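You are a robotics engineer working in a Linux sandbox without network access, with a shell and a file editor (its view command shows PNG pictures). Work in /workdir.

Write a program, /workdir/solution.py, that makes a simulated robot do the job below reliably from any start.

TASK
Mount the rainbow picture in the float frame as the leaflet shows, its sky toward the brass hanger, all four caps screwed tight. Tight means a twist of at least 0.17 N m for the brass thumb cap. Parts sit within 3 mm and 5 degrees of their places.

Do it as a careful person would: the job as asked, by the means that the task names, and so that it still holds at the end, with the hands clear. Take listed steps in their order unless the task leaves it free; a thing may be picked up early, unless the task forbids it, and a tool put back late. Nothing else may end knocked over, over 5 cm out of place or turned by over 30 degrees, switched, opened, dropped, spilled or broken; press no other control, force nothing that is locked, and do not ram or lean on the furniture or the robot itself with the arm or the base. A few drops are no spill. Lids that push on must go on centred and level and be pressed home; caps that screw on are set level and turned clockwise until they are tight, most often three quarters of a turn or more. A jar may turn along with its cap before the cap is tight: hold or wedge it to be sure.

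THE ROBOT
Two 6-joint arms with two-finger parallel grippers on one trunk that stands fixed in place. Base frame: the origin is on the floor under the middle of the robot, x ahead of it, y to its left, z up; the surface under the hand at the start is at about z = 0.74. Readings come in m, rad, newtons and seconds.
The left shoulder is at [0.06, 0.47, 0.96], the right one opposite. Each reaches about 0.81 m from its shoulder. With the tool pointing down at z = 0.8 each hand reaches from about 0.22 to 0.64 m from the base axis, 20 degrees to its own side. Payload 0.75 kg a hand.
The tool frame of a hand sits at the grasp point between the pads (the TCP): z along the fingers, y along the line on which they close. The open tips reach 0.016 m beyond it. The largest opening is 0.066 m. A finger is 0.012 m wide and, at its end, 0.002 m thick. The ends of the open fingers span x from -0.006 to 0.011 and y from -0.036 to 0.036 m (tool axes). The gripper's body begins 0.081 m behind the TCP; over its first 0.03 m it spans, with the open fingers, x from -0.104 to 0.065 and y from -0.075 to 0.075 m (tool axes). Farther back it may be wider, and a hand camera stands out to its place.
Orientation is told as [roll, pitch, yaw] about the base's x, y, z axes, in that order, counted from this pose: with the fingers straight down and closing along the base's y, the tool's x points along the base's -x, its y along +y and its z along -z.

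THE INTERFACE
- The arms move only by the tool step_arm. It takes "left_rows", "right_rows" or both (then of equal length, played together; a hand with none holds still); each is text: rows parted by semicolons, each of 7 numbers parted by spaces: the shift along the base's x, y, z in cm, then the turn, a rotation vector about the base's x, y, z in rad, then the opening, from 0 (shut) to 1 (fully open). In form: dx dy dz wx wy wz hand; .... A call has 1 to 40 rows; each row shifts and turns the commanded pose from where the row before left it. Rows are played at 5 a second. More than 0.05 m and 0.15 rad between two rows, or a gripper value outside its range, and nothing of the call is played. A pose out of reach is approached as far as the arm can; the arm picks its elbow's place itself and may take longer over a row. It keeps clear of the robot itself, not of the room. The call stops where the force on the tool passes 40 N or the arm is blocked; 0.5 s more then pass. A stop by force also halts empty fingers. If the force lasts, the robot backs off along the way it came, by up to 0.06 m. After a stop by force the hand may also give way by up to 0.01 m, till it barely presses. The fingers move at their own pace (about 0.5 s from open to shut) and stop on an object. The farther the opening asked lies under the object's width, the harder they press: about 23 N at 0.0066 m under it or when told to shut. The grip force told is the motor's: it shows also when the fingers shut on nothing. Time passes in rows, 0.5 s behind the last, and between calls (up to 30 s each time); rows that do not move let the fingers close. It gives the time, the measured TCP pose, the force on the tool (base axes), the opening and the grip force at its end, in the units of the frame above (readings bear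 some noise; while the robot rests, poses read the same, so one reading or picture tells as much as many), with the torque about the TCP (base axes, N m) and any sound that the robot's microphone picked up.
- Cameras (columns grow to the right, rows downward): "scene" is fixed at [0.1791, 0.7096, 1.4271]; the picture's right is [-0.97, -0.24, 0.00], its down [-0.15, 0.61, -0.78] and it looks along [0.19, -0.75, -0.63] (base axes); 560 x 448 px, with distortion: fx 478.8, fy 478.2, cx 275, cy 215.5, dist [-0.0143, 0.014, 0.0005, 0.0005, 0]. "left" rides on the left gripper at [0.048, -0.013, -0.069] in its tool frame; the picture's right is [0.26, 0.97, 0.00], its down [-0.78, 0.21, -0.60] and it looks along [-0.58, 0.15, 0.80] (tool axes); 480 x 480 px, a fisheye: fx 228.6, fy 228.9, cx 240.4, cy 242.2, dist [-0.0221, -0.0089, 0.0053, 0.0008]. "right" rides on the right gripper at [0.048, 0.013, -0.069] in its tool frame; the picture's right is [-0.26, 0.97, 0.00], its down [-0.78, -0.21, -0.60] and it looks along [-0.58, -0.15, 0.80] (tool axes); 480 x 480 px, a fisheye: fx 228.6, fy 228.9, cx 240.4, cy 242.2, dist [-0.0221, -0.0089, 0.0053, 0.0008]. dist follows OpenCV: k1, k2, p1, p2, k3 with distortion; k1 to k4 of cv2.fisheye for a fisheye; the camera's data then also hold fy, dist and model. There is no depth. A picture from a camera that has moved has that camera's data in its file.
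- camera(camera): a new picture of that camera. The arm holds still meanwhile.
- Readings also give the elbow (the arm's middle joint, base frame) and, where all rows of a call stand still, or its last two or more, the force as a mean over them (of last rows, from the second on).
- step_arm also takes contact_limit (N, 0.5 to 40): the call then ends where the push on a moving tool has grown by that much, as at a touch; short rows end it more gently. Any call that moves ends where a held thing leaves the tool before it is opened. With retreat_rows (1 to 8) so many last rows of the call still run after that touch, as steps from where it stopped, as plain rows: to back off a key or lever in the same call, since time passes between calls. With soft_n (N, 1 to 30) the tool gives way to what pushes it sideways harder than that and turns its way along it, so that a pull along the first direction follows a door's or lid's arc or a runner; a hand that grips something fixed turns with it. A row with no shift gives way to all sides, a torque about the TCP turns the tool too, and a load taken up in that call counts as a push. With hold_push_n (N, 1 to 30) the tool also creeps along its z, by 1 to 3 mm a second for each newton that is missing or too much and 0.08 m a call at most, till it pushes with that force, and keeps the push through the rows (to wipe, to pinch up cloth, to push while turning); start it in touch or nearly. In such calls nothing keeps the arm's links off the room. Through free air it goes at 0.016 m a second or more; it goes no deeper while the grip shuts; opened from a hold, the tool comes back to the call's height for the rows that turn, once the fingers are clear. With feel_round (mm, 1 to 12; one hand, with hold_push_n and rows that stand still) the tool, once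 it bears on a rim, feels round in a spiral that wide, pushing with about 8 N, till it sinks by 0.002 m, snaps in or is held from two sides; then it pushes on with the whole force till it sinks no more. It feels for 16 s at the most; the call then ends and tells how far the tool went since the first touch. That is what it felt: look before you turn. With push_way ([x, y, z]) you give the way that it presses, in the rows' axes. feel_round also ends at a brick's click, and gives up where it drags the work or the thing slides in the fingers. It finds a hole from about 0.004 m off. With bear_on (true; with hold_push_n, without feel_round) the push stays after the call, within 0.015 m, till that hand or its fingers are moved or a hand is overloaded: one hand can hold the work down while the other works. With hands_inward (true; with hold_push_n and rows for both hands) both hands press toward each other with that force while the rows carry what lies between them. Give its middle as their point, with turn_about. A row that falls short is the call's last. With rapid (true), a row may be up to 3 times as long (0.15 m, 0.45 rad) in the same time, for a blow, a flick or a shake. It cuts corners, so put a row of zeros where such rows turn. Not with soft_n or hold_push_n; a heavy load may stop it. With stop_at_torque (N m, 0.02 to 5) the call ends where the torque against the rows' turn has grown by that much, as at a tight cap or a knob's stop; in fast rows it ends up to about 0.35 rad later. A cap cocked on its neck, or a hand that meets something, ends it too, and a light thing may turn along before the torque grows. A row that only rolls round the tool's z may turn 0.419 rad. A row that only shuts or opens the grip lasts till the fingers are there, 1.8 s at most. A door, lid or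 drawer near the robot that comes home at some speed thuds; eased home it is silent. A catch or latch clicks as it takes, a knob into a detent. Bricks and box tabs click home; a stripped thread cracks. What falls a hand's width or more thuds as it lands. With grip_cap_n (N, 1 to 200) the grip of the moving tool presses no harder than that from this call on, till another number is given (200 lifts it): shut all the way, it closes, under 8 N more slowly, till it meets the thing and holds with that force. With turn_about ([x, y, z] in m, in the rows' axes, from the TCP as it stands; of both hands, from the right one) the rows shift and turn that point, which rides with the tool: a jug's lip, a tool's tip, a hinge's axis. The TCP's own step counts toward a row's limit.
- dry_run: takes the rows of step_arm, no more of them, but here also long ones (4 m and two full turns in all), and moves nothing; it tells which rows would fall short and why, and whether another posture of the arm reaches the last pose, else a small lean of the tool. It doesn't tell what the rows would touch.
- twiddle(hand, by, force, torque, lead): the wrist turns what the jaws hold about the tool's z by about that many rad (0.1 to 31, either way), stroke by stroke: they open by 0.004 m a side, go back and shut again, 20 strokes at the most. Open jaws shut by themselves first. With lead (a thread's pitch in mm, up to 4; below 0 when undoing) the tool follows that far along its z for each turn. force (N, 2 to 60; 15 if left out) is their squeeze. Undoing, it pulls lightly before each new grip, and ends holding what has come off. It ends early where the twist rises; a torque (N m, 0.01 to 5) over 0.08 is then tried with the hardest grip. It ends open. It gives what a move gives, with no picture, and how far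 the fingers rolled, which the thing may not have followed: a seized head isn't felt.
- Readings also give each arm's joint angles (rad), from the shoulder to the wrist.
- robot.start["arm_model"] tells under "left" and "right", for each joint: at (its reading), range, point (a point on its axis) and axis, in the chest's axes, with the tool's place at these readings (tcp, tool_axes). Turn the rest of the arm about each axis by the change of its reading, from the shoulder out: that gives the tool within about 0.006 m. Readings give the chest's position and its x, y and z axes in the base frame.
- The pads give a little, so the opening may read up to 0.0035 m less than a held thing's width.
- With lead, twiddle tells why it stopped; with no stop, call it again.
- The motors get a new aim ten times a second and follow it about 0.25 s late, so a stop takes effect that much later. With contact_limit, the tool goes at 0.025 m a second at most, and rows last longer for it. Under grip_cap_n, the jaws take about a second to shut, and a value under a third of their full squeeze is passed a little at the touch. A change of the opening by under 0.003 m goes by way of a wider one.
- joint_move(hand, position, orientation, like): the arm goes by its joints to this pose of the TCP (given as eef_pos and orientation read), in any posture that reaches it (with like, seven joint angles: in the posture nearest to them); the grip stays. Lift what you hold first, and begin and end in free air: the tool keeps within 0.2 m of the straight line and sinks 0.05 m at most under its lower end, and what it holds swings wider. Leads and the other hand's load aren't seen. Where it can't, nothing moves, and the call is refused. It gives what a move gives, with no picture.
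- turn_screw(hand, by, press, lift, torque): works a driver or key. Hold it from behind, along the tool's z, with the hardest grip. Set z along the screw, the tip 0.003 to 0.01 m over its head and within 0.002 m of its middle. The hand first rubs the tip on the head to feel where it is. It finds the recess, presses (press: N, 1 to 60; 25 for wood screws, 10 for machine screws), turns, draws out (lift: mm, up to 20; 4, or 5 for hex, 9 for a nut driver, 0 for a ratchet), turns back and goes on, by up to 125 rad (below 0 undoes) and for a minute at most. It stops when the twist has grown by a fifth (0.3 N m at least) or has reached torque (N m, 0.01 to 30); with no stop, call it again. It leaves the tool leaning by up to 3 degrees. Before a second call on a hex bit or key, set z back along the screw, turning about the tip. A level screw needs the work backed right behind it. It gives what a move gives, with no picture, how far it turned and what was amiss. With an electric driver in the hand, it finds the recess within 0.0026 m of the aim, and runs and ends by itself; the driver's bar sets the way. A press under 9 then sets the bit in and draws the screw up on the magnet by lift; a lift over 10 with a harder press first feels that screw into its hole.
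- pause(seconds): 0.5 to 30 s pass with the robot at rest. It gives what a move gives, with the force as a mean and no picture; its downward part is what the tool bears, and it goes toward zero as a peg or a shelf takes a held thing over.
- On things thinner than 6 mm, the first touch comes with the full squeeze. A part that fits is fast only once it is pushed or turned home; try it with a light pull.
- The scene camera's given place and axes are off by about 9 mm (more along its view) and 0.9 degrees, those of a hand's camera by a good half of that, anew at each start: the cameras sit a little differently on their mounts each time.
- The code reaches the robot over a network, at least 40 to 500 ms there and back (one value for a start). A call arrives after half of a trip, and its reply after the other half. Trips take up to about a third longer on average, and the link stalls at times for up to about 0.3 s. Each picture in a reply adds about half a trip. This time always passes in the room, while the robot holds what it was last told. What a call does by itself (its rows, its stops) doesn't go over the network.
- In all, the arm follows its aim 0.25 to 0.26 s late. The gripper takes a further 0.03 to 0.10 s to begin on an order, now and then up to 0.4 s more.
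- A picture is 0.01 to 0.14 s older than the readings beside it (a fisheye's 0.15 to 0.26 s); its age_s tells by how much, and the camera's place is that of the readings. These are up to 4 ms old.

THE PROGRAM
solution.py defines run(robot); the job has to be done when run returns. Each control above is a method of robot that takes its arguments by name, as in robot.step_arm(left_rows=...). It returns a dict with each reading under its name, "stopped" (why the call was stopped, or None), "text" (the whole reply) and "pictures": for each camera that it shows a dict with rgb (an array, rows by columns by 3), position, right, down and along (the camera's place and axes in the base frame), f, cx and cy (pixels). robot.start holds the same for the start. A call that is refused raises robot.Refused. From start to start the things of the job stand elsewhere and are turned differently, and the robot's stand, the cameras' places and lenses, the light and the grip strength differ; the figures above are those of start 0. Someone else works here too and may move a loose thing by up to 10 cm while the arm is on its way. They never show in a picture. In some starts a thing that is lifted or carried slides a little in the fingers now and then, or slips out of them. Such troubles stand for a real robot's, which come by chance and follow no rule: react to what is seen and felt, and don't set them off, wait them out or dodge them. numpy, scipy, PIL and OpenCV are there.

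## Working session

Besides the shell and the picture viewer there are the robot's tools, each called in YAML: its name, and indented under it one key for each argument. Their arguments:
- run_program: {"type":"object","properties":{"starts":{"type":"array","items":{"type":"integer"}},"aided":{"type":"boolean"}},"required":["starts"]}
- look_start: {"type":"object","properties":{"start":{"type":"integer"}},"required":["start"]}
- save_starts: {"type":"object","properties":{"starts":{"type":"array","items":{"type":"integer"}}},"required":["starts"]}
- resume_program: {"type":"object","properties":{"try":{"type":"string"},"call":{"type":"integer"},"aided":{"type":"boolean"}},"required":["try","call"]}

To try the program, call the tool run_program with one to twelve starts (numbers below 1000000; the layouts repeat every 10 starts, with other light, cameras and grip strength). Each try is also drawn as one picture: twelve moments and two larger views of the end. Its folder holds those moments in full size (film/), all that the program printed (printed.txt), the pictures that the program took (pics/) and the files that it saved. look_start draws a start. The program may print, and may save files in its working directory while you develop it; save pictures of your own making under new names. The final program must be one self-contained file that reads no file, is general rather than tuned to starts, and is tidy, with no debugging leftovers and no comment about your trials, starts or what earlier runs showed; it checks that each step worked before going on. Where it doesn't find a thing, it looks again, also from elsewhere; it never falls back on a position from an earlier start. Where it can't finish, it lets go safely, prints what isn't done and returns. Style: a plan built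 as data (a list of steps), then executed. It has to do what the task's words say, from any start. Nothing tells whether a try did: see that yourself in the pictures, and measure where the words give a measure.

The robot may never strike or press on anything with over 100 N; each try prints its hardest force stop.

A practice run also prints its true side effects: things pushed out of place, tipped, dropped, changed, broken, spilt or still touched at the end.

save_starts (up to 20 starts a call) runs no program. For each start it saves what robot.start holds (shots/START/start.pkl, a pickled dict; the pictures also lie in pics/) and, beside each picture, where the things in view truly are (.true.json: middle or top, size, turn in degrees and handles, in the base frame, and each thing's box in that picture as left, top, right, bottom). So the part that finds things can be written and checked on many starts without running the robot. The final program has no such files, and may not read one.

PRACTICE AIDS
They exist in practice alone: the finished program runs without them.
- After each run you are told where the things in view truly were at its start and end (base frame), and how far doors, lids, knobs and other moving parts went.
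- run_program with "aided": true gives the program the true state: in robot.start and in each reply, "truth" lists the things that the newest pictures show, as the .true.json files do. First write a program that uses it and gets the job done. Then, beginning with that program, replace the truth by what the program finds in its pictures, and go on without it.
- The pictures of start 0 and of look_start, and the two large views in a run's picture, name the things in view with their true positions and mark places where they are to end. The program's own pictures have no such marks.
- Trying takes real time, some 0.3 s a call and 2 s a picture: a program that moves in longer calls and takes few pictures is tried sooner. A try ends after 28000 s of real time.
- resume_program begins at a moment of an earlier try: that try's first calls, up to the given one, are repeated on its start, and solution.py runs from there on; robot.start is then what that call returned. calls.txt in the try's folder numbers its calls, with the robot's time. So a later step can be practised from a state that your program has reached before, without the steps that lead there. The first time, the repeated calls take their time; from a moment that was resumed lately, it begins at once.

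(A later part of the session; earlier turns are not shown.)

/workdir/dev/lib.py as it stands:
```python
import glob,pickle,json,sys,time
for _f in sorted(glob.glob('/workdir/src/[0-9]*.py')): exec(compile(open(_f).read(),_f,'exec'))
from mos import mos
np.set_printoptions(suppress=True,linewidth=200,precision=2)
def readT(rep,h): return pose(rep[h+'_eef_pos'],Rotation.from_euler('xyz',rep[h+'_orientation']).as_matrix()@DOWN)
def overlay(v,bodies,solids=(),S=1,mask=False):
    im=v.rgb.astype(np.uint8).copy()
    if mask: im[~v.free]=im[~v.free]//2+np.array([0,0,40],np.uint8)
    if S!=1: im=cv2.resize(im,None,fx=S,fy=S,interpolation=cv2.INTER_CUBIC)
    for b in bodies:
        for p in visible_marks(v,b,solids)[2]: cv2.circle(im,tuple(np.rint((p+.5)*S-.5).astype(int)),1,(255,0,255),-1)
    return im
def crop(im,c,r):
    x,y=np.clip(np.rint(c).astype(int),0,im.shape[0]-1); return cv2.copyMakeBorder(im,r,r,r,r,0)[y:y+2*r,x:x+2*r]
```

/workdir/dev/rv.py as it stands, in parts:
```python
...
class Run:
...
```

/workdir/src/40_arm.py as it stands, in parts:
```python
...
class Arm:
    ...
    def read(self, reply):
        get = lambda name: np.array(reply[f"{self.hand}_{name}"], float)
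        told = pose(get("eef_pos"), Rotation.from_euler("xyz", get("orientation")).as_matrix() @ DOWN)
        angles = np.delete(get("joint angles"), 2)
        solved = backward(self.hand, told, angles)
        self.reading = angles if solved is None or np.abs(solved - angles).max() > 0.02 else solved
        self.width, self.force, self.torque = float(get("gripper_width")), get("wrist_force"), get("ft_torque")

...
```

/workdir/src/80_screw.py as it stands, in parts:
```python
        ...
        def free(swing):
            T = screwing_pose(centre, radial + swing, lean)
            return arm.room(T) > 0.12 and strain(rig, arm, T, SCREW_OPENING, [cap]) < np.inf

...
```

run_program:
  starts: [50,51,52,53,54,55,56,57,58,59]
  aided: true

```text
start 50: the program ran to its end; ended at 1738 s after 761 calls; force stops 0; side effects: none; picture: runs/011_start50/film.png
truly, at the start (base frame, m): rainbow gem panel middle [0.335, 0.215, 0.776], turned -90.0 degrees; clear acrylic pane middle [0.335, -0.325, 0.775], turned -90.0 degrees; silver spacer middle [0.365, 0.343, 0.758], turned 45.0 degrees; silver spacer middle [0.578, 0.138, 0.749], turned -42.0 degrees; silver spacer middle [0.329, 0.323, 0.758], turned -176.0 degrees; silver spacer middle [0.502, 0.24, 0.758], turned -171.0 degrees; brass thumb cap middle [0.638, -0.359, 0.748], turned -149.0 degrees; brass thumb cap middle [0.582, 0.012, 0.748], turned -77.0 degrees; brass thumb cap middle [0.518, -0.214, 0.756], turned 131.0 degrees; brass thumb cap middle [0.51, -0.349, 0.756], turned 122.0 degrees; walnut frame back middle [0.417, -0.055, 0.774], turned -90.0 degrees; frame project board middle [0.395, -0.055, 0.756], turned -90.0 degrees; pink t-shirt middle [0.564, 0.485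, 0.776], its own corners (two of the hem, then the upper outer ends) [[0.557, 0.549, 0.745], [0.544, 0.517, 0.746], [0.582, 0.407, 0.745], [0.532, 0.563, 0.746]], the middle of its top edge [0.596, 0.545, 0.777], 20% lying open; float frame leaflet middle [0.74, -0.06, 0.873], turned -90.0 degrees
truly, at the end (base frame, m): rainbow gem panel middle [0.393, -0.064, 0.766], turned -91.0 degrees; clear acrylic pane middle [0.391, -0.063, 0.787], turned -90.0 degrees; silver spacer middle [0.331, -0.148, 0.776], turned 125.0 degrees; silver spacer middle [0.452, 0.021, 0.776], turned -141.0 degrees; silver spacer middle [0.451, -0.149, 0.776], turned 112.0 degrees; silver spacer middle [0.332, 0.022, 0.776], turned -170.0 degrees; brass thumb cap middle [0.333, 0.022, 0.796], turned 174.0 degrees; brass thumb cap middle [0.453, 0.021, 0.796], turned 18.0 degrees; brass thumb cap middle [0.451, -0.149, 0.796], turned 106.0 degrees; brass thumb cap middle [0.331, -0.148, 0.796], turned 103.0 degrees; pink t-shirt middle [0.564, 0.485, 0.776], its own corners (two of the hem, then the upper outer ends) [[0.557, 0.549, 0.745], [0.544, 0.517, 0.746], [0.582, 0.407, 0.745], [0.532, 0.563, 0.746]], the middle of its top edge [0.596, 0.545, 0.777], 20% lying open; walnut frame back middle [0.404, -0.064, 0.774], turned -91.0 degrees; white washing basket middle [0.665, 0.49, 0.77], turned -90.0 degrees; frame project board middle [0.397, -0.053, 0.756], turned -90.0 degrees
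While trying to make room for the picture: a spacer did not stay where it was put.
While trying to put on the top left spacer: a spacer was no longer in its place.
While trying to screw on the top left cap: the left arm was held up on its way.
A cap is screwed down, but the fingers slip on it before the full twist is felt.
The picture is mounted.

start 51: the program ran to its end; ended at 1424 s after 588 calls; force stops 0; side effects: none; picture: runs/011_start51/film.png
truly, at the start (base frame, m): rainbow gem panel middle [0.385, 0.165, 0.776], turned -90.0 degrees; clear acrylic pane middle [0.385, -0.375, 0.775], turned -90.0 degrees; silver spacer middle [0.531, 0.279, 0.758], turned 69.0 degrees; silver spacer middle [0.294, 0.132, 0.758], turned 33.0 degrees; silver spacer middle [0.441, 0.039, 0.758], turned 43.0 degrees; silver spacer middle [0.583, 0.108, 0.758], turned 76.0 degrees; brass thumb cap middle [0.295, -0.068, 0.756], turned -75.0 degrees; brass thumb cap middle [0.619, -0.219, 0.748], turned -103.0 degrees; brass thumb cap middle [0.532, -0.27, 0.756], turned -45.0 degrees; brass thumb cap middle [0.492, -0.372, 0.756], turned -10.0 degrees; walnut frame back middle [0.467, -0.105, 0.774], turned -90.0 degrees; frame project board middle [0.445, -0.105, 0.756], turned -90.0 degrees; pink t-shirt middle [0.614, 0.435, 0.776], its own corners (two of the hem, then the upper outer ends) [[0.607, 0.499, 0.745], [0.594, 0.467, 0.746], [0.633, 0.357, 0.745], [0.582, 0.513, 0.746]], the middle of its top edge [0.646, 0.494, 0.777], 20% lying open
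truly, at the end (base frame, m): rainbow gem panel middle [0.442, -0.113, 0.766], turned -93.0 degrees; clear acrylic pane middle [0.441, -0.116, 0.787], turned -93.0 degrees; silver spacer middle [0.387, -0.027, 0.776], turned 67.0 degrees; silver spacer middle [0.499, -0.202, 0.776], turned -137.0 degrees; silver spacer middle [0.379, -0.197, 0.776], turned 150.0 degrees; silver spacer middle [0.506, -0.032, 0.776], turned 121.0 degrees; brass thumb cap middle [0.379, -0.197, 0.796], turned -105.0 degrees; brass thumb cap middle [0.507, -0.032, 0.796], turned -101.0 degrees; brass thumb cap middle [0.499, -0.202, 0.796], turned -74.0 degrees; brass thumb cap middle [0.387, -0.027, 0.796], turned -30.0 degrees; pink t-shirt middle [0.614, 0.435, 0.776], its own corners (two of the hem, then the upper outer ends) [[0.607, 0.499, 0.745], [0.594, 0.467, 0.746], [0.633, 0.357, 0.745], [0.582, 0.513, 0.746]], the middle of its top edge [0.646, 0.494, 0.777], 20% lying open; walnut frame back middle [0.455, -0.115, 0.774], turned -93.0 degrees; frame project board middle [0.446, -0.105, 0.756], turned -90.0 degrees; white washing basket middle [0.715, 0.44, 0.77], turned -90.0 degrees
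The picture is mounted.

start 52: the program ran to its end; ended at 1627 s after 620 calls; force stops 0; side effects: none; picture: runs/011_start52/film.png
truly, at the start (base frame, m): rainbow gem panel middle [0.335, 0.215, 0.776], turned -90.0 degrees; clear acrylic pane middle [0.335, -0.325, 0.775], turned -90.0 degrees; silver spacer middle [0.573, 0.183, 0.749], turned 45.0 degrees; silver spacer middle [0.272, 0.084, 0.758], turned -119.0 degrees; silver spacer middle [0.425, 0.23, 0.758], turned 121.0 degrees; silver spacer middle [0.262, -0.105, 0.758], turned -35.0 degrees; brass thumb cap middle [0.543, -0.261, 0.756], turned -19.0 degrees; brass thumb cap middle [0.527, -0.47, 0.752], turned -178.0 degrees; brass thumb cap middle [0.264, -0.179, 0.756], turned 9.0 degrees; brass thumb cap middle [0.429, -0.489, 0.748], turned 33.0 degrees; walnut frame back middle [0.417, -0.055, 0.774], turned -90.0 degrees; frame project board middle [0.395, -0.055, 0.756], turned -90.0 degrees; float frame leaflet middle [0.733, 0.032, 0.873], turned -81.0 degrees; pink t-shirt middle [0.564, 0.485, 0.776], its own corners (two of the hem, then the upper outer ends) [[0.557, 0.549, 0.745], [0.544, 0.517, 0.746], [0.582, 0.407, 0.745], [0.532, 0.563, 0.746]], the middle of its top edge [0.596, 0.545, 0.777], 20% lying open
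truly, at the end (base frame, m): rainbow gem panel middle [0.401, -0.048, 0.766], turned -88.0 degrees; clear acrylic pane middle [0.402, -0.05, 0.787], turned -87.0 degrees; silver spacer middle [0.458, 0.038, 0.776], turned -31.0 degrees; silver spacer middle [0.345, -0.137, 0.776], turned -57.0 degrees; silver spacer middle [0.338, 0.033, 0.776], turned 111.0 degrees; silver spacer middle [0.465, -0.132, 0.776], turned -24.0 degrees; brass thumb cap middle [0.465, -0.132, 0.796], turned -81.0 degrees; brass thumb cap middle [0.458, 0.038, 0.796], turned 140.0 degrees; brass thumb cap middle [0.338, 0.033, 0.796], turned -19.0 degrees; brass thumb cap middle [0.345, -0.137, 0.796], turned -79.0 degrees; pink t-shirt middle [0.564, 0.485, 0.776], its own corners (two of the hem, then the upper outer ends) [[0.557, 0.549, 0.745], [0.544, 0.517, 0.746], [0.582, 0.407, 0.745], [0.532, 0.563, 0.746]], the middle of its top edge [0.596, 0.545, 0.777], 20% lying open; walnut frame back middle [0.413, -0.049, 0.774], turned -88.0 degrees; frame project board middle [0.396, -0.055, 0.756], turned -90.0 degrees; white washing basket middle [0.665, 0.49, 0.77], turned -90.0 degrees
The picture is mounted.

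start 53: the program ran to its end; ended at 441 s after 216 calls; force stops 0; side effects: none; picture: runs/011_start53/film.png
truly, at the start (base frame, m): rainbow gem panel middle [0.385, 0.115, 0.776], turned -90.0 degrees; clear acrylic pane middle [0.385, -0.425, 0.775], turned -90.0 degrees; silver spacer middle [0.315, -0.019, 0.758], turned -101.0 degrees; silver spacer middle [0.626, 0.073, 0.749], turned 128.0 degrees; silver spacer middle [0.324, -0.102, 0.758], turned -130.0 degrees; silver spacer middle [0.288, 0.072, 0.758], turned 83.0 degrees; brass thumb cap middle [0.502, -0.31, 0.756], turned -79.0 degrees; brass thumb cap middle [0.618, -0.274, 0.748], turned -167.0 degrees; brass thumb cap middle [0.501, -0.368, 0.756], turned 4.0 degrees; brass thumb cap middle [0.456, -0.3, 0.756], turned 6.0 degrees; walnut frame back middle [0.467, -0.155, 0.774], turned -90.0 degrees; frame project board middle [0.445, -0.155, 0.756], turned -90.0 degrees
truly, at the end (base frame, m): rainbow gem panel middle [0.456, -0.154, 0.766], turned -90.0 degrees; clear acrylic pane middle [0.385, -0.425, 0.775], turned -90.0 degrees; silver spacer middle [0.515, -0.241, 0.776], turned -102.0 degrees; silver spacer middle [0.654, 0.023, 0.749], turned 127.0 degrees; silver spacer middle [0.396, -0.07, 0.776], turned -130.0 degrees; brass thumb cap middle [0.502, -0.31, 0.756], turned -79.0 degrees; brass thumb cap middle [0.618, -0.274, 0.748], turned -167.0 degrees; brass thumb cap middle [0.501, -0.368, 0.756], turned 4.0 degrees; brass thumb cap middle [0.456, -0.3, 0.756], turned 6.0 degrees; walnut frame back middle [0.467, -0.155, 0.774], turned -90.0 degrees; pink t-shirt middle [0.614, 0.385, 0.776], its own corners (two of the hem, then the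 upper outer ends) [[0.607, 0.449, 0.745], [0.594, 0.417, 0.746], [0.633, 0.307, 0.745], [0.582, 0.463, 0.746]], the middle of its top edge [0.646, 0.444, 0.777], 20% lying open; frame project board middle [0.445, -0.155, 0.756], turned -90.0 degrees; white washing basket middle [0.715, 0.39, 0.77], turned -90.0 degrees
While trying to put on the bottom left spacer: a spacer was no longer in its place.
While trying to put on the bottom right spacer: a spacer cannot be reached.
While trying to put on the bottom right spacer: a spacer cannot be reached.
While trying to put on the bottom right spacer: a spacer cannot be reached.
While trying to put on the bottom right spacer: a spacer cannot be reached.
Not done: put on the bottom right spacer; make room for the pane; mount the pane; screw on the top left cap; screw on the top right cap; screw on the bottom left cap; screw on the bottom right cap

start 54: the program ran to its end; ended at 2537 s after 1270 calls; force stops 0; side effects: none; picture: runs/011_start54/film.png
truly, at the start (base frame, m): rainbow gem panel middle [0.435, 0.165, 0.776], turned -90.0 degrees; clear acrylic pane middle [0.435, -0.375, 0.775], turned -90.0 degrees; silver spacer middle [0.675, 0.216, 0.748], turned -79.0 degrees; silver spacer middle [0.636, 0.101, 0.758], turned 81.0 degrees; silver spacer middle [0.691, -0.169, 0.748], turned -89.0 degrees; silver spacer middle [0.349, 0.193, 0.758], turned -8.0 degrees; brass thumb cap middle [0.616, -0.382, 0.756], turned -53.0 degrees; brass thumb cap middle [0.362, -0.13, 0.756], turned 175.0 degrees; brass thumb cap middle [0.53, -0.436, 0.756], turned 124.0 degrees; brass thumb cap middle [0.614, -0.435, 0.756], turned -131.0 degrees; walnut frame back middle [0.517, -0.105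, 0.774], turned -90.0 degrees; frame project board middle [0.495, -0.105, 0.756], turned -90.0 degrees
truly, at the end (base frame, m): rainbow gem panel middle [0.476, -0.119, 0.766], turned -92.0 degrees; clear acrylic pane middle [0.477, -0.119, 0.787], turned -91.0 degrees; silver spacer middle [0.538, -0.035, 0.776], turned 1.0 degrees; silver spacer middle [0.418, -0.032, 0.776], turned 11.0 degrees; silver spacer middle [0.415, -0.202, 0.776], turned 52.0 degrees; brass thumb cap middle [0.538, -0.035, 0.796], turned -130.0 degrees; brass thumb cap middle [0.535, -0.205, 0.796], turned 147.0 degrees; brass thumb cap middle [0.415, -0.202, 0.796], turned 94.0 degrees; brass thumb cap middle [0.418, -0.032, 0.796], turned 141.0 degrees; walnut frame back middle [0.488, -0.119, 0.774], turned -91.0 degrees; pink t-shirt middle [0.664, 0.435, 0.776], its own corners (two of the hem, then the upper outer ends) [[0.657, 0.499, 0.745], [0.644, 0.467, 0.746], [0.683, 0.357, 0.745], [0.632, 0.513, 0.746]], the middle of its top edge [0.696, 0.494, 0.777], 20% lying open; frame project board middle [0.502, -0.101, 0.756], turned -90.0 degrees
While trying to screw on the top right cap: a cap came off its stud.
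The picture is mounted.

start 55: the program ran to its end; ended at 1429 s after 681 calls; force stops 0; side effects: none; picture: runs/011_start55/film.png
truly, at the start (base frame, m): rainbow gem panel middle [0.385, 0.215, 0.776], turned -90.0 degrees; clear acrylic pane middle [0.385, -0.325, 0.775], turned -90.0 degrees; silver spacer middle [0.584, 0.367, 0.748], turned -179.0 degrees; silver spacer middle [0.644, 0.182, 0.749], turned 124.0 degrees; silver spacer middle [0.603, 0.305, 0.758], turned 30.0 degrees; silver spacer middle [0.387, 0.33, 0.758], turned 49.0 degrees; brass thumb cap middle [0.292, -0.253, 0.756], turned 24.0 degrees; brass thumb cap middle [0.515, -0.382, 0.756], turned 157.0 degrees; brass thumb cap middle [0.446, -0.447, 0.756], turned -162.0 degrees; brass thumb cap middle [0.512, -0.201, 0.756], turned -17.0 degrees; walnut frame back middle [0.467, -0.055, 0.774], turned -90.0 degrees; frame project board middle [0.445, -0.055, 0.756], turned -90.0 degrees
truly, at the end (base frame, m): rainbow gem panel middle [0.446, -0.052, 0.766], turned -90.0 degrees; clear acrylic pane middle [0.445, -0.053, 0.787], turned -89.0 degrees; silver spacer middle [0.386, -0.139, 0.776], turned -62.0 degrees; silver spacer middle [0.505, 0.032, 0.776], turned 42.0 degrees; silver spacer middle [0.384, 0.031, 0.776], turned -69.0 degrees; brass thumb cap middle [0.504, 0.032, 0.796], turned -146.0 degrees; brass thumb cap middle [0.384, 0.031, 0.796], turned -56.0 degrees; brass thumb cap middle [0.386, -0.139, 0.796], turned 89.0 degrees; pink t-shirt middle [0.614, 0.485, 0.776], its own corners (two of the hem, then the upper outer ends) [[0.607, 0.549, 0.745], [0.594, 0.517, 0.746], [0.632, 0.407, 0.745], [0.582, 0.563, 0.746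]], the middle of its top edge [0.646, 0.545, 0.777], 20% lying open; walnut frame back middle [0.457, -0.053, 0.774], turned -90.0 degrees; frame project board middle [0.446, -0.055, 0.756], turned -90.0 degrees; white washing basket middle [0.715, 0.49, 0.77], turned -90.0 degrees
The picture is mounted.

start 56: the program ran to its end; ended at 1664 s after 689 calls; force stops 0; side effects: none; picture: runs/011_start56/film.png
truly, at the start (base frame, m): rainbow gem panel middle [0.335, 0.215, 0.776], turned -90.0 degrees; clear acrylic pane middle [0.335, -0.325, 0.775], turned -90.0 degrees; silver spacer middle [0.276, 0.043, 0.758], turned 91.0 degrees; silver spacer middle [0.576, 0.326, 0.748], turned -93.0 degrees; silver spacer middle [0.576, 0.195, 0.748], turned -87.0 degrees; silver spacer middle [0.437, 0.129, 0.758], turned -66.0 degrees; brass thumb cap middle [0.273, -0.078, 0.756], turned -7.0 degrees; brass thumb cap middle [0.309, -0.205, 0.756], turned -14.0 degrees; brass thumb cap middle [0.549, -0.265, 0.756], turned -123.0 degrees; brass thumb cap middle [0.464, -0.312, 0.756], turned 170.0 degrees; walnut frame back middle [0.417, -0.055, 0.774], turned -90.0 degrees; frame project board middle [0.395, -0.055, 0.756], turned -90.0 degrees; pink t-shirt middle [0.564, 0.485, 0.776], its own corners (two of the hem, then the upper outer ends) [[0.557, 0.549, 0.745], [0.544, 0.517, 0.746], [0.583, 0.407, 0.745], [0.532, 0.563, 0.746]], the middle of its top edge [0.596, 0.544, 0.777], 20% lying open; float frame leaflet middle [0.726, -0.167, 0.873], turned -83.0 degrees
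truly, at the end (base frame, m): rainbow gem panel middle [0.406, -0.049, 0.766], turned -92.0 degrees; clear acrylic pane middle [0.406, -0.05, 0.787], turned -92.0 degrees; silver spacer middle [0.464, -0.136, 0.776], turned 89.0 degrees; silver spacer middle [0.469, 0.034, 0.776], turned -34.0 degrees; silver spacer middle [0.345, -0.133, 0.776], turned 26.0 degrees; silver spacer middle [0.349, 0.037, 0.776], turned -67.0 degrees; brass thumb cap middle [0.469, 0.034, 0.796], turned -33.0 degrees; brass thumb cap middle [0.464, -0.136, 0.796], turned -86.0 degrees; brass thumb cap middle [0.349, 0.037, 0.796], turned -45.0 degrees; brass thumb cap middle [0.344, -0.133, 0.796], turned 148.0 degrees; pink t-shirt middle [0.564, 0.485, 0.776], its own corners (two of the hem, then the upper outer ends) [[0.557, 0.549, 0.745], [0.544, 0.517, 0.746], [0.583, 0.407, 0.745], [0.532, 0.563, 0.746]], the middle of its top edge [0.596, 0.544, 0.777], 20% lying open; walnut frame back middle [0.418, -0.05, 0.774], turned -92.0 degrees; white washing basket middle [0.665, 0.49, 0.77], turned -90.0 degrees; frame project board middle [0.4, -0.046, 0.756], turned -90.0 degrees
A cap is screwed down, but the fingers slip on it before the full twist is felt.
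The picture is mounted.

start 57: the program ran to its end; ended at 1899 s after 823 calls; force stops 0; side effects: none; picture: runs/011_start57/film.png
truly, at the start (base frame, m): rainbow gem panel middle [0.335, 0.215, 0.776], turned -90.0 degrees; clear acrylic pane middle [0.335, -0.325, 0.775], turned -90.0 degrees; silver spacer middle [0.524, 0.338, 0.758], turned -41.0 degrees; silver spacer middle [0.518, 0.209, 0.758], turned -108.0 degrees; silver spacer middle [0.57, 0.257, 0.749], turned -122.0 degrees; silver spacer middle [0.438, 0.288, 0.758], turned 146.0 degrees; brass thumb cap middle [0.486, -0.199, 0.756], turned 100.0 degrees; brass thumb cap middle [0.439, -0.328, 0.756], turned -86.0 degrees; brass thumb cap middle [0.457, -0.45, 0.756], turned 121.0 degrees; brass thumb cap middle [0.538, -0.315, 0.756], turned -156.0 degrees; walnut frame back middle [0.417, -0.055, 0.774], turned -90.0 degrees; frame project board middle [0.395, -0.055, 0.756], turned -90.0 degrees; pink t-shirt middle [0.564, 0.485, 0.776], its own corners (two of the hem, then the upper outer ends) [[0.557, 0.549, 0.745], [0.544, 0.517, 0.746], [0.582, 0.407, 0.745], [0.532, 0.563, 0.746]], the middle of its top edge [0.596, 0.545, 0.777], 20% lying open
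truly, at the end (base frame, m): rainbow gem panel middle [0.37, -0.09, 0.766], turned -92.0 degrees; clear acrylic pane middle [0.371, -0.09, 0.787], turned -93.0 degrees; silver spacer middle [0.428, -0.177, 0.776], turned -162.0 degrees; silver spacer middle [0.313, -0.003, 0.776], turned -113.0 degrees; silver spacer middle [0.433, -0.006, 0.776], turned 176.0 degrees; silver spacer middle [0.308, -0.172, 0.776], turned -103.0 degrees; brass thumb cap middle [0.308, -0.172, 0.796], turned 64.0 degrees; brass thumb cap middle [0.313, -0.002, 0.796], turned -111.0 degrees; brass thumb cap middle [0.428, -0.176, 0.796], turned 9.0 degrees; brass thumb cap middle [0.433, -0.006, 0.796], turned 164.0 degrees; pink t-shirt middle [0.564, 0.485, 0.776], its own corners (two of the hem, then the upper outer ends) [[0.557, 0.549, 0.745], [0.544, 0.517, 0.746], [0.582, 0.407, 0.745], [0.532, 0.563, 0.746]], the middle of its top edge [0.596, 0.545, 0.777], 20% lying open; walnut frame back middle [0.383, -0.09, 0.774], turned -92.0 degrees; frame project board middle [0.397, -0.058, 0.756], turned -90.0 degrees; white washing basket middle [0.665, 0.49, 0.77], turned -90.0 degrees
While trying to screw on the bottom right cap: a cap came off its stud.
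The picture is mounted.

start 58: the program ran to its end; ended at 1923 s after 902 calls; force stops 0; side effects: none; picture: runs/011_start58/film.png
truly, at the start (base frame, m): rainbow gem panel middle [0.435, 0.215, 0.776], turned -90.0 degrees; clear acrylic pane middle [0.435, -0.325, 0.775], turned -90.0 degrees; silver spacer middle [0.536, 0.315, 0.758], turned -100.0 degrees; silver spacer middle [0.594, 0.103, 0.758], turned -102.0 degrees; silver spacer middle [0.468, 0.366, 0.748], turned 0.0 degrees; silver spacer middle [0.355, -0.008, 0.758], turned 126.0 degrees; brass thumb cap middle [0.532, -0.199, 0.756], turned 146.0 degrees; brass thumb cap middle [0.547, -0.274, 0.756], turned -117.0 degrees; brass thumb cap middle [0.538, -0.345, 0.756], turned 18.0 degrees; brass thumb cap middle [0.671, -0.149, 0.748], turned 100.0 degrees; walnut frame back middle [0.517, -0.055, 0.774], turned -90.0 degrees; frame project board middle [0.495, -0.055, 0.756], turned -90.0 degrees
truly, at the end (base frame, m): rainbow gem panel middle [0.505, -0.054, 0.766], turned -90.0 degrees; clear acrylic pane middle [0.435, -0.325, 0.775], turned -90.0 degrees; silver spacer middle [0.446, 0.03, 0.776], turned -20.0 degrees; silver spacer middle [0.565, 0.03, 0.776], turned -127.0 degrees; silver spacer middle [0.468, 0.366, 0.748], turned 0.0 degrees; brass thumb cap middle [0.532, -0.199, 0.756], turned 146.0 degrees; brass thumb cap middle [0.547, -0.274, 0.756], turned -117.0 degrees; brass thumb cap middle [0.538, -0.345, 0.756], turned 18.0 degrees; brass thumb cap middle [0.671, -0.149, 0.748], turned 100.0 degrees; pink t-shirt middle [0.664, 0.485, 0.776], its own corners (two of the hem, then the upper outer ends) [[0.657, 0.549, 0.745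], [0.644, 0.517, 0.746], [0.683, 0.407, 0.745], [0.632, 0.563, 0.746]], the middle of its top edge [0.696, 0.544, 0.777], 20% lying open; walnut frame back middle [0.517, -0.055, 0.774], turned -90.0 degrees; frame project board middle [0.495, -0.055, 0.756], turned -90.0 degrees
While trying to put on the bottom right spacer: no spacer was found.
While trying to put on the bottom right spacer: no spacer was found.
While trying to put on the bottom right spacer: no spacer was found.
While trying to put on the bottom right spacer: no spacer was found.
Not done: put on the bottom right spacer; make room for the pane; mount the pane; screw on the top left cap; screw on the top right cap; screw on the bottom left cap; screw on the bottom right cap

start 59: the program ran to its end; ended at 1489 s after 625 calls; force stops 0; side effects: none; picture: runs/011_start59/film.png
truly, at the start (base frame, m): rainbow gem panel middle [0.335, 0.215, 0.776], turned -90.0 degrees; clear acrylic pane middle [0.335, -0.325, 0.775], turned -90.0 degrees; silver spacer middle [0.546, 0.13, 0.758], turned 84.0 degrees; silver spacer middle [0.488, 0.195, 0.758], turned -134.0 degrees; silver spacer middle [0.579, 0.284, 0.748], turned 92.0 degrees; silver spacer middle [0.393, 0.102, 0.758], turned -61.0 degrees; brass thumb cap middle [0.277, -0.137, 0.756], turned -129.0 degrees; brass thumb cap middle [0.264, -0.067, 0.756], turned -21.0 degrees; brass thumb cap middle [0.286, -0.184, 0.756], turned -66.0 degrees; brass thumb cap middle [0.379, -0.445, 0.756], turned -34.0 degrees; walnut frame back middle [0.417, -0.055, 0.774], turned -90.0 degrees; frame project board middle [0.395, -0.055, 0.756], turned -90.0 degrees
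truly, at the end (base frame, m): rainbow gem panel middle [0.408, -0.058, 0.766], turned -91.0 degrees; clear acrylic pane middle [0.408, -0.059, 0.787], turned -91.0 degrees; silver spacer middle [0.47, 0.025, 0.776], turned 61.0 degrees; silver spacer middle [0.35, 0.028, 0.776], turned -136.0 degrees; silver spacer middle [0.346, -0.143, 0.776], turned -109.0 degrees; silver spacer middle [0.466, -0.145, 0.776], turned 178.0 degrees; brass thumb cap middle [0.466, -0.146, 0.796], turned -155.0 degrees; brass thumb cap middle [0.47, 0.024, 0.796], turned 51.0 degrees; brass thumb cap middle [0.35, 0.027, 0.796], turned -92.0 degrees; brass thumb cap middle [0.346, -0.143, 0.796], turned -130.0 degrees; pink t-shirt middle [0.564, 0.485, 0.776], its own corners (two of the hem, then the upper outer ends) [[0.557, 0.549, 0.745], [0.544, 0.517, 0.746], [0.583, 0.407, 0.745], [0.532, 0.563, 0.746]], the middle of its top edge [0.596, 0.544, 0.777], 20% lying open; walnut frame back middle [0.42, -0.06, 0.774], turned -91.0 degrees; frame project board middle [0.397, -0.056, 0.756], turned -90.0 degrees; white washing basket middle [0.665, 0.49, 0.77], turned -90.0 degrees
While trying to screw on the top left cap: the left arm was held up on its way.
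The picture is mounted.
```

```bash
cd /workdir; grep -h '!!' runs/011_*/out.txt | sed 's/^[0-9]* *//; s/[0-9.]\+/N/g' | sort | uniq -c | sort -rn | cut -c1-250 | head; grep -v '!!' runs/011_start51/out.txt | grep -A100 "== screw on the top left" | grep "turn\|==" | cut -c1-150 | head -40
```

```text
     77 !! step_arm stopped in row N (right hand): the torque grew by the amount asked; the commanded pose is now the measured one {'stopped in row N (right hand)': 'the torque grew by the amount asked; the commanded pose is now the measured one'}
     18 !! step_arm stopped in row N (left hand): the torque grew by the amount asked; the commanded pose is now the measured one {'stopped in row N (left hand)': 'the torque grew by the amount asked; the commanded pose is now the measured one'}
     13 !! step_arm stopped in row N (right hand): the held thing left the tool; the commanded pose is now the measured one {'stopped in row N (right hand)': 'the held thing left the tool; the commanded pose is now the measured one'}
      5 !! step_arm stopped in row N (left hand): the held thing left the tool; the commanded pose is now the measured one {'stopped in row N (left hand)': 'the held thing left the tool; the commanded pose is now the measured one'}
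239  == screw on the top left cap t=518 [0.4 0.3] 0.04 T(0 0 34 y-90 t0)
276   turn r 0.50 1.80 1.80 True M [16.0 -5.0 15.0] w 22.90 33.10 T(60 86 60 y174 t0) [0.3 1.8]
281   turn r 0.50 1.80 1.80 True M [7.0 10.0 14.0] w 23.10 33.00 T(60 86 60 y71 t0) [0.5 1.9]
286   turn r 0.50 1.80 1.80 True M [20.0 3.0 14.0] w 22.60 32.70 T(61 86 60 y-33 t0) [0.4 2.2]
291   turn r 0.50 1.80 1.80 True M [27.0 -2.0 15.0] w 22.70 32.80 T(60 86 59 y-135 t0) [0.5 2.3]
296   turn r 0.50 1.80 1.80 True M [15.0 8.0 14.0] w 23.20 32.80 T(60 85 59 y121 t0) [0.1 2.3]
301   turn r 0.50 1.80 1.80 True M [24.0 -7.0 15.0] w 22.50 33.10 T(61 85 59 y17 t0) [-0.2 1.8]
306   turn r 0.50 1.80 1.80 True M [13.0 12.0 14.0] w 22.60 33.00 T(60 85 58 y-86 t0) [0.2 2.1]
311   turn r 0.50 1.80 1.80 True M [8.0 13.0 16.0] w 23.20 32.80 T(60 85 58 y169 t0) [-0.1 1.9]
316   turn r 0.50 1.80 1.80 True M [29.0 4.0 15.0] w 22.50 32.90 T(60 85 58 y65 t0) [-0.6 1.4]
321   turn r 0.50 1.80 1.80 True M [13.0 7.0 16.0] w 22.70 33.00 T(59 84 57 y-38 t0) [-0.3 1.6]
326   turn r 0.50 1.80 1.80 True M [10.0 11.0 19.0] w 22.80 32.80 T(60 84 57 y-142 t0) [-1.2 0.5]
331   turn r 0.50 1.80 1.80 True M [17.0 11.0 18.0] w 22.80 33.00 T(59 83 57 y113 t0) [-0.5 0.9]
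338   turn r 0.50 1.80 1.80 True M [31.0 -2.0 14.0] w 22.50 32.80 T(59 83 57 y10 t0) [-1.5 -0.1]
345   turn r 0.50 1.80 1.80 True M [-24.0 17.0 8.0] w 22.80 32.80 T(59 83 56 y-90 t0) [-1.8 0.1]
352   turn r 0.50 1.80 0.67 False M [3.0 -3.0 -29.0] w 22.80 32.80 T(57 83 56 y-97 t0) [-1.9 -0.0]
363   turn r 0.50 1.80 0.68 False M [-2.0 -4.0 -39.0] w 22.60 32.20 T(56 83 56 y-98 t0) [-3.1 -0.3]
365  == screw on the top right cap t=805 [-3.1 -0.3] 0.07 T(-4 -2 34 y-90 t0)
390   turn r 0.00 5.40 5.40 True M [10.0 -9.0 14.0] w 23.10 32.80 T(54 -88 60 y6 t0) [-4.5 -2.1]
399   turn r 0.00 5.40 5.40 True M [4.0 34.0 10.0] w 23.10 33.30 T(53 -89 59 y57 t0) [-5.7 -2.7]
408   turn r 0.00 5.40 5.40 True M [11.0 -13.0 15.0] w 22.90 32.70 T(53 -89 58 y109 t0) [-6.0 -3.2]
419   turn r 0.00 5.40 5.40 True M [-7.0 -16.0 15.0] w 22.80 33.40 T(53 -89 57 y160 t0) [-6.1 -3.5]
428   turn r 0.00 5.40 4.13 False M [-9.0 -4.0 -40.0] w 21.40 33.10 T(53 -90 56 y-72 t0) [-6.1 -3.5]
437   turn r 0.00 5.40 0.91 False M [-6.0 9.0 -16.0] w 20.30 33.20 T(52 -90 56 y-72 t0) [-5.9 -3.9]
439  == screw on the bottom left cap t=1002 [-5.9 -3.9] -0.97 T(-6 -4 34 y-91 t0)
466   turn r 0.00 5.40 5.40 True M [-14.0 26.0 14.0] w 22.70 32.90 T(-66 81 60 y42 t0) [-7.8 -4.2]
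473   turn r 0.00 5.40 5.40 True M [-9.0 -2.0 16.0] w 22.50 32.80 T(-65 81 59 y94 t0) [-7.8 -4.7]
484   turn r 0.00 5.40 5.40 True M [12.0 -14.0 14.0] w 22.70 32.90 T(-65 81 58 y144 t0) [-7.1 -4.6]
493   turn r 0.00 5.40 5.40 True M [2.0 -15.0 21.0] w 22.30 33.00 T(-65 81 57 y-165 t0) [-7.8 -5.1]
500   turn r 0.00 5.40 5.18 False M [2.0 -10.0 -6.0] w 0.00 26.40 T(-68 71 56 y-26 t0) [-7.1 -4.8]
512   turn r 0.00 5.40 1.86 False M [-12.0 -1.0 -11.0] w 0.10 25.80 T(-66 83 56 y-30 t0) [-7.5 -13.0]
514  == screw on the bottom right cap t=1213 [-7.5 -13.0] 0.13 T(-9 -5 34 y-92 t0)
```

```bash
cd /workdir; for s in 0 2 5 6 9; do echo "-- 5$s"; grep "turn .*False\|left the tool\|== screw" runs/011_start5$s/out.txt | sed 's/!! step_arm stopped in \(row [0-9]*\).*/\1 LEFT TOOL/; s/== screw on the//;s/False//' | cut -c1-120; done
```

```text
-- 50
298   top left cap t=637 [0.1 -0.5] 0.05 T(-0 0 34 y-90 t0)
309  row 9 LEFT TOOL
469   turn l 0.20 2.80 0.41  M [-32.0 6.0 -42.0] w 22.60 30.10 T(60 87 56 y121 t0) [0.5 0.2]
517   top right cap t=1130 [-0.3 1.3] 0.79 T(1 2 34 y-89 t0)
591  row 18 LEFT TOOL
591   turn r 0.00 5.40 1.80  M [-3.0 12.0 -16.0] w 0.00 22.50 T(64 -75 56 y108 t0) [0.2 0.6]
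600   turn r 0.00 5.40 1.37  M [7.0 3.0 -25.0] w 22.90 29.90 T(62 -76 56 y106 t0) [1.1 7.9]
602   bottom left cap t=1347 [1.1 7.9] 0.69 T(2 8 34 y-90 t0)
674   turn l 0.00 5.40 4.57  M [-5.0 5.0 -34.0] w 21.30 29.50 T(-60 95 56 y174 t0) [-0.2 9.5]
682   turn l 0.00 5.40 0.04  M [16.0 6.0 -23.0] w 22.90 30.30 T(-61 95 56 y174 t0) [-0.2 10.8]
684   bottom right cap t=1538 [-0.2 10.8] 0.33 T(-0 11 34 y-90 t0)
748   turn r 0.00 5.40 5.31  M [5.0 -5.0 -49.0] w 21.90 29.20 T(-66 -76 56 y104 t0) [-6.5 5.9]
756  row 23 LEFT TOOL
756   turn r 0.00 5.40 2.41  M [-13.0 1.0 -5.0] w 0.00 23.00 T(-74 -93 56 y103 t0) [-7.5 6.9]
-- 52
249   top left cap t=597 [0.2 0.0] 0.08 T(-0 0 34 y-90 t0)
382   turn l 0.20 2.20 1.27  M [-11.0 8.0 -44.0] w 22.90 33.10 T(58 91 56 y144 t0) [-0.2 4.5]
393   turn l 0.20 2.20 0.58  M [-20.0 2.0 -34.0] w 22.70 33.00 T(57 92 56 y140 t0) [0.3 4.4]
395   top right cap t=967 [0.3 4.4] 1.44 T(-0 5 34 y-88 t0)
455   turn r 0.00 5.40 4.53  M [3.0 5.0 -32.0] w 22.90 32.30 T(62 -78 56 y-82 t0) [-0.5 4.6]
465   turn r 0.00 5.40 0.08  M [11.0 -8.0 -30.0] w 23.60 32.90 T(62 -78 56 y-82 t0) [-0.3 5.1]
467   bottom left cap t=1178 [-0.3 5.1] 1.53 T(-0 6 34 y-89 t0)
527   turn l 0.00 5.40 4.01  M [-5.0 0.0 -47.0] w 21.60 32.70 T(-66 89 56 y-17 t0) [-2.1 6.5]
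536   turn l 0.00 5.40 0.08  M [-23.0 0.0 -44.0] w 21.70 33.20 T(-66 89 56 y-19 t0) [-2.6 6.9]
538   bottom right cap t=1396 [-2.6 6.9] 1.90 T(-3 7 34 y-88 t0)
608   turn r 0.00 5.40 3.94  M [16.0 -19.0 -21.0] w 22.50 32.60 T(-60 -82 56 y-79 t0) [-5.9 5.1]
615   turn r 0.00 5.40 0.06  M [7.0 -15.0 -24.0] w 23.00 32.50 T(-60 -82 56 y-79 t0) [-5.9 5.1]
-- 55
270   top left cap t=515 [0.2 0.1] 0.21 T(0 0 34 y-90 t0)
416   turn l 0.50 1.80 0.04  M [-7.0 2.0 -20.0] w 22.70 30.10 T(55 90 56 y-142 t0) [-0.8 1.9]
425   turn l 0.50 1.80 0.66  M [-19.0 -1.0 -30.0] w 23.00 30.20 T(55 90 56 y-144 t0) [-1.7 3.1]
427   top right cap t=820 [-1.7 3.1] 2.12 T(-2 4 34 y-88 t0)
499   turn r 0.00 5.40 4.08  M [5.0 -25.0 -37.0] w 21.60 30.60 T(56 -83 56 y-109 t0) [-3.8 2.1]
510   turn r 0.00 5.40 0.15  M [-1.0 -14.0 -35.0] w 22.20 30.30 T(56 -83 56 y-109 t0) [-4.3 1.3]
512   bottom left cap t=1021 [-4.3 1.3] 0.67 T(-5 2 34 y-89 t0)
572   turn l 0.00 5.40 4.13  M [-17.0 3.0 -41.0] w 21.30 29.90 T(-68 87 56 y-22 t0) [-6.6 4.0]
581   turn l 0.00 5.40 0.81  M [-27.0 -6.0 -33.0] w 21.90 29.80 T(-69 88 56 y-55 t0) [-7.4 4.9]
583   bottom right cap t=1211 [-7.4 4.9] 1.33 T(-7 4 34 y-89 t0)
669   turn r 0.00 5.40 0.15  M [-9.0 15.0 -37.0] w 23.00 30.20 T(-69 -84 56 y95 t0) [-11.7 1.9]
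676   turn r 0.00 5.40 0.05  M [0.0 12.0 -30.0] w 22.00 30.20 T(-69 -84 56 y89 t0) [-11.6 2.0]
-- 56
258   top left cap t=513 [0.7 0.3] -0.08 T(-0 0 34 y-90 t0)
414   top right cap t=890 [-1.6 7.8] 2.62 T(-1 8 34 y-87 t0)
498  row 19 LEFT TOOL
498   turn r 0.00 5.40 4.84  M [13.0 -1.0 -13.0] w 0.00 17.30 T(59 -87 56 y-86 t0) [-0.8 8.2]
507  row 21 LEFT TOOL
507   turn r 0.00 5.40 4.94  M [-2.0 10.0 -13.0] w 0.10 16.90 T(62 -93 56 y-86 t0) [5.0 0.6]
509   bottom left cap t=1164 [5.0 0.6] 1.09 T(4 -7 34 y-91 t0)
575   turn l 0.00 5.40 0.57  M [-9.0 6.0 -34.0] w 21.90 22.00 T(-60 88 56 y-46 t0) [-3.0 1.8]
586   turn l 0.00 5.40 1.45  M [-1.0 -8.0 -15.0] w 21.60 22.10 T(-61 89 56 y-46 t0) [-2.7 2.1]
588   bottom right cap t=1373 [-2.7 2.1] -2.16 T(-5 1 34 y-92 t0)
676  row 22 LEFT TOOL
676   turn r 0.00 5.40 2.21  M [6.0 -9.0 -5.0] w 0.00 15.00 T(-68 -70 56 y147 t0) [-10.2 -0.0]
684  row 13 LEFT TOOL
684   turn r 0.00 5.40 4.19  M [6.0 -13.0 -5.0] w 0.30 16.90 T(-61 -78 56 y148 t0) [-9.2 9.2]
-- 59
229   top left cap t=500 [-0.0 -0.4] 0.48 T(-0 -1 34 y-90 t0)
244  row 12 LEFT TOOL
348   turn l 0.20 2.60 2.26  M [-6.0 3.0 -36.0] w 22.40 33.00 T(57 87 56 y54 t0) [-0.2 1.3]
355   turn l 0.20 2.60 0.05  M [-11.0 8.0 -25.0] w 22.60 32.90 T(55 89 56 y54 t0) [-1.2 1.7]
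357   top right cap t=812 [-1.2 1.7] 1.47 T(-2 3 34 y-88 t0)
436   turn r 0.00 5.40 0.24  M [7.0 0.0 -30.0] w 22.50 32.70 T(56 -87 56 y-151 t0) [-3.9 -1.7]
443   turn r 0.00 5.40 1.80  M [8.0 -2.0 -27.0] w 20.80 32.70 T(57 -85 56 y-153 t0) [-3.8 -1.9]
445   bottom left cap t=1041 [-3.8 -1.9] 0.16 T(-3 0 34 y-90 t0)
517   turn l 0.00 5.40 5.31  M [-4.0 -5.0 -11.0] w 21.60 33.10 T(-66 86 56 y-90 t0) [-5.3 3.0]
529  row 17 LEFT TOOL
529   turn l 0.00 5.40 1.76  M [-11.0 -3.0 -10.0] w 0.10 26.00 T(-54 83 56 y-92 t0) [-4.6 3.0]
531   bottom right cap t=1256 [-4.6 3.0] 0.33 T(4 -3 34 y-91 t0)
615   turn r 0.00 5.40 0.02  M [-4.0 -13.0 -12.0] w 22.10 32.90 T(-59 -88 56 y-130 t0) [-1.6 -3.7]
620   turn r 0.00 5.40 0.13  M [-10.0 12.0 -26.0] w 22.70 32.40 T(-59 -88 56 y-130 t0) [-1.5 -3.2]
```

```bash
cd /workdir/dev; cat > scr.py <<'EOF'
from rv import *
import re
for d in sorted(glob.glob('/workdir/runs/'+sys.argv[1])):
    r=Run(os.path.basename(d)); L=open(d+'/out.txt').read().split('\n'); blocks=[]
    for l in L:
        if '== screw' in l: blocks.append([])
        if ' turn ' in l and blocks: blocks[-1].append(int(l.split()[0]))
    for b in blocks:
        if not b: continue
        h='left' if 'left_rows' in r.log[b[0]][1] else 'right'
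        def rel(n):
            while not r.log[n][2].get('truth'): n-=1
            R=r.log[n][2]; T=R['truth']; p=np.array(R[h+'_eef_pos'])
            c=min([t for t in T if 'cap' in t['name']],key=lambda t:np.linalg.norm((t['centre']-p)[:2])); return c['yaw']-[t for t in T if 'back' in t['name']][0]['yaw']
        def t6(n): R=r.log[n][2]; return -readT(R,h)[:3,2]@R[h+'_ft_torque']
        n0=b[0]-1
        while r.log[n0][0]!='camera': n0-=1
        dl=lambda n:int((rel(n0)-rel(n)+180)%360-180)
        tt=np.array([t6(n) for n in b])*100; free=tt[:4] if len(b)<9 else tt[:8]
        print(d[-2:],h[0],len(b),'F%.0f'%r.log[b[0]][2][h+'_grasp_force'],'free %.0f sd %.1f'%(np.median(free),free.std()),'last (delta,t6)',[(dl(n),round(t)) for n,t in zip(b[-int(sys.argv[2]):],tt[-int(sys.argv[2]):])],'end',dl(b[-1]+2))
EOF
OMP_NUM_THREADS=1 python3 scr.py '010_*' 6;  OMP_NUM_THREADS=1 python3 scr.py '011_*' 3
```

```text
Traceback (most recent call last):
  File "/workdir/dev/scr.py", line 20, in <module>
    print(d[-2:],h[0],len(b),'F%.0f'%r.log[b[0]][2][h+'_grasp_force'],'free %.0f sd %.1f'%(np.median(free),free.std()),'last (delta,t6)',[(dl(n),round(t)) for n,t in zip(b[-int(sys.argv[2]):],tt[-int(sys.argv[2]):])],'end',dl(b[-1]+2))
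                                                                                                                                           ~~^^^
  File "/workdir/dev/scr.py", line 18, in <lambda>
    dl=lambda n:int((rel(n0)-rel(n)+180)%360-180)
                     ~~~^^^^
  File "/workdir/dev/scr.py", line 13, in rel
    R=r.log[n][2]; T=R['truth']; p=np.array(R[h+'_eef_pos'])
                                            ~^^^^^^^^^^^^^^
KeyError: 'left_eef_pos'
Traceback (most recent call last):
  File "/workdir/dev/scr.py", line 20, in <module>
    print(d[-2:],h[0],len(b),'F%.0f'%r.log[b[0]][2][h+'_grasp_force'],'free %.0f sd %.1f'%(np.median(free),free.std()),'last (delta,t6)',[(dl(n),round(t)) for n,t in zip(b[-int(sys.argv[2]):],tt[-int(sys.argv[2]):])],'end',dl(b[-1]+2))
                                                                                                                                           ~~^^^
  File "/workdir/dev/scr.py", line 18, in <lambda>
    dl=lambda n:int((rel(n0)-rel(n)+180)%360-180)
                     ~~~^^^^
  File "/workdir/dev/scr.py", line 13, in rel
    R=r.log[n][2]; T=R['truth']; p=np.array(R[h+'_eef_pos'])
                                            ~^^^^^^^^^^^^^^
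KeyError: 'left_eef_pos'
```

```bash
cd /workdir/dev; python3 - <<'EOF'
s=open('scr.py').read()
s=s.replace("p=np.array(R[h+'_eef_pos'])","p=np.array(r.log[b[0]][2][h+'_eef_pos'])").replace("'last (delta,t6)',[(dl(n),round(t)) for n,t in zip(b[-int(sys.argv[2]):],tt[-int(sys.argv[2]):])]","*['%d/%.0f'%(dl(n),t) for n,t in zip(b[-int(sys.argv[2]):],tt[-int(sys.argv[2]):])]")
open('scr.py','w').write(s)
EOF
OMP_NUM_THREADS=1 python3 scr.py '010_*' 6;  OMP_NUM_THREADS=1 python3 scr.py '011_*' 3
```

```text
40 l 14 F32 free 13 sd 3.0 -8/16 1/22 12/37 15/32 15/26 16/34 end 16
40 r 14 F10 free 13 sd 4.2 -49/10 -11/16 -3/21 2/15 2/18 2/19 end 2
40 l 15 F12 free 18 sd 2.2 -10/25 -3/20 3/31 8/29 8/22 9/18 end 9
40 r 16 F33 free 8 sd 4.1 6/26 12/38 13/19 18/38 18/35 19/25 end 19
42 l 16 F27 free 12 sd 3.2 -7/19 1/13 6/29 11/39 12/34 12/13 end 12
42 r 13 F8 free 9 sd 2.7 137/12 -65/9 -10/17 -3/10 -2/12 -2/20 end -2
42 l 13 F15 free 15 sd 2.6 152/17 -47/19 -8/22 6/26 7/25 7/17 end 7
42 r 14 F27 free 13 sd 3.0 -44/6 -8/20 6/28 12/31 13/36 13/23 end 13
47 l 16 F31 free 11 sd 2.7 -7/10 6/21 11/27 16/52 17/32 17/21 end 17
47 r 14 F9 free 14 sd 2.8 -46/11 -9/15 -2/19 4/23 4/15 5/21 end 5
47 l 14 F14 free 12 sd 2.8 -46/12 -10/19 2/20 8/24 8/25 9/21 end 9
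47 r 15 F31 free 10 sd 3.9 -7/15 7/25 14/39 17/41 17/20 17/25 end 18
50 l 16 F30 free 12 sd 2.6 121/21 121/28 121/16 end 120
50 r 7 F30 free 15 sd 3.2 19/30 24/-16 25/-25 end 25
50 l 6 F31 free 19 sd 2.0 154/20 26/-34 26/-23 end 26
50 r 6 F30 free 11 sd 2.6 149/8 17/-49 18/-5 end 18
51 r 16 F33 free 5 sd 3.8 7/20 14/-26 15/-33 end 15
51 r 6 F33 free 14 sd 1.2 155/14 27/-40 27/-16 end 27
51 r 6 F33 free 16 sd 2.5 155/20 17/-6 19/-11 end 19
51 r 6 F32 free 18 sd 2.3 155/17 29/-18 29/-37 end 29
52 l 13 F33 free 15 sd 4.7 -51/14 15/-42 20/-31 end 20
52 r 6 F33 free 13 sd 3.3 155/15 20/-32 20/-30 end 20
52 l 6 F34 free 16 sd 2.2 154/16 26/-47 28/-45 end 28
52 r 6 F33 free 13 sd 3.3 156/15 21/-21 21/-24 end 21
54 r 31 F33 free -5 sd 3.7 -156/26 -158/-2 -159/-6 end -159
54 r 49 F33 free 12 sd 20.8 30/-28 30/-27 30/-27 end 30
54 r 12 F33 free 9 sd 11.3 9/23 163/-38 164/-17 end 164
54 r 8 F33 free 13 sd 2.9 29/33 29/-23 29/-26 end 29
55 l 17 F30 free -3 sd 2.5 18/24 18/-16 20/-21 end 20
55 r 6 F30 free 11 sd 3.1 153/16 20/-37 20/-35 end 20
55 l 6 F30 free 13 sd 2.6 157/12 19/-42 52/-35 end 52
55 r 7 F30 free 16 sd 4.6 23/49 22/-37 28/-30 end 28
56 l 19 F22 free 11 sd 3.4 23/28 23/31 24/31 end 24
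56 r 8 F22 free 9 sd 1.2 57/26 58/-13 58/-13 end 58
56 l 7 F22 free 13 sd 0.8 19/49 21/-34 21/-15 end 21
56 r 9 F22 free 12 sd 9.7 22/24 22/-5 23/-5 end 23
57 l 17 F30 free 8 sd 2.8 148/38 161/-22 172/-26 end 171
57 r 8 F30 free 14 sd 3.1 29/37 29/-27 29/-11 end 29
57 l 6 F30 free 11 sd 3.8 154/17 21/-10 22/-5 end 22
57 r 18 F30 free -4 sd 16.5 24/51 24/-29 24/-26 end 24
59 l 11 F33 free 12 sd 3.4 -103/12 16/-35 17/-23 end 17
59 r 7 F33 free 14 sd 1.4 20/32 20/-30 22/-27 end 22
59 l 6 F33 free 15 sd 2.8 157/15 24/-11 25/-10 end 25
59 r 7 F33 free 16 sd 2.3 21/45 26/-12 26/-26 end 26
```

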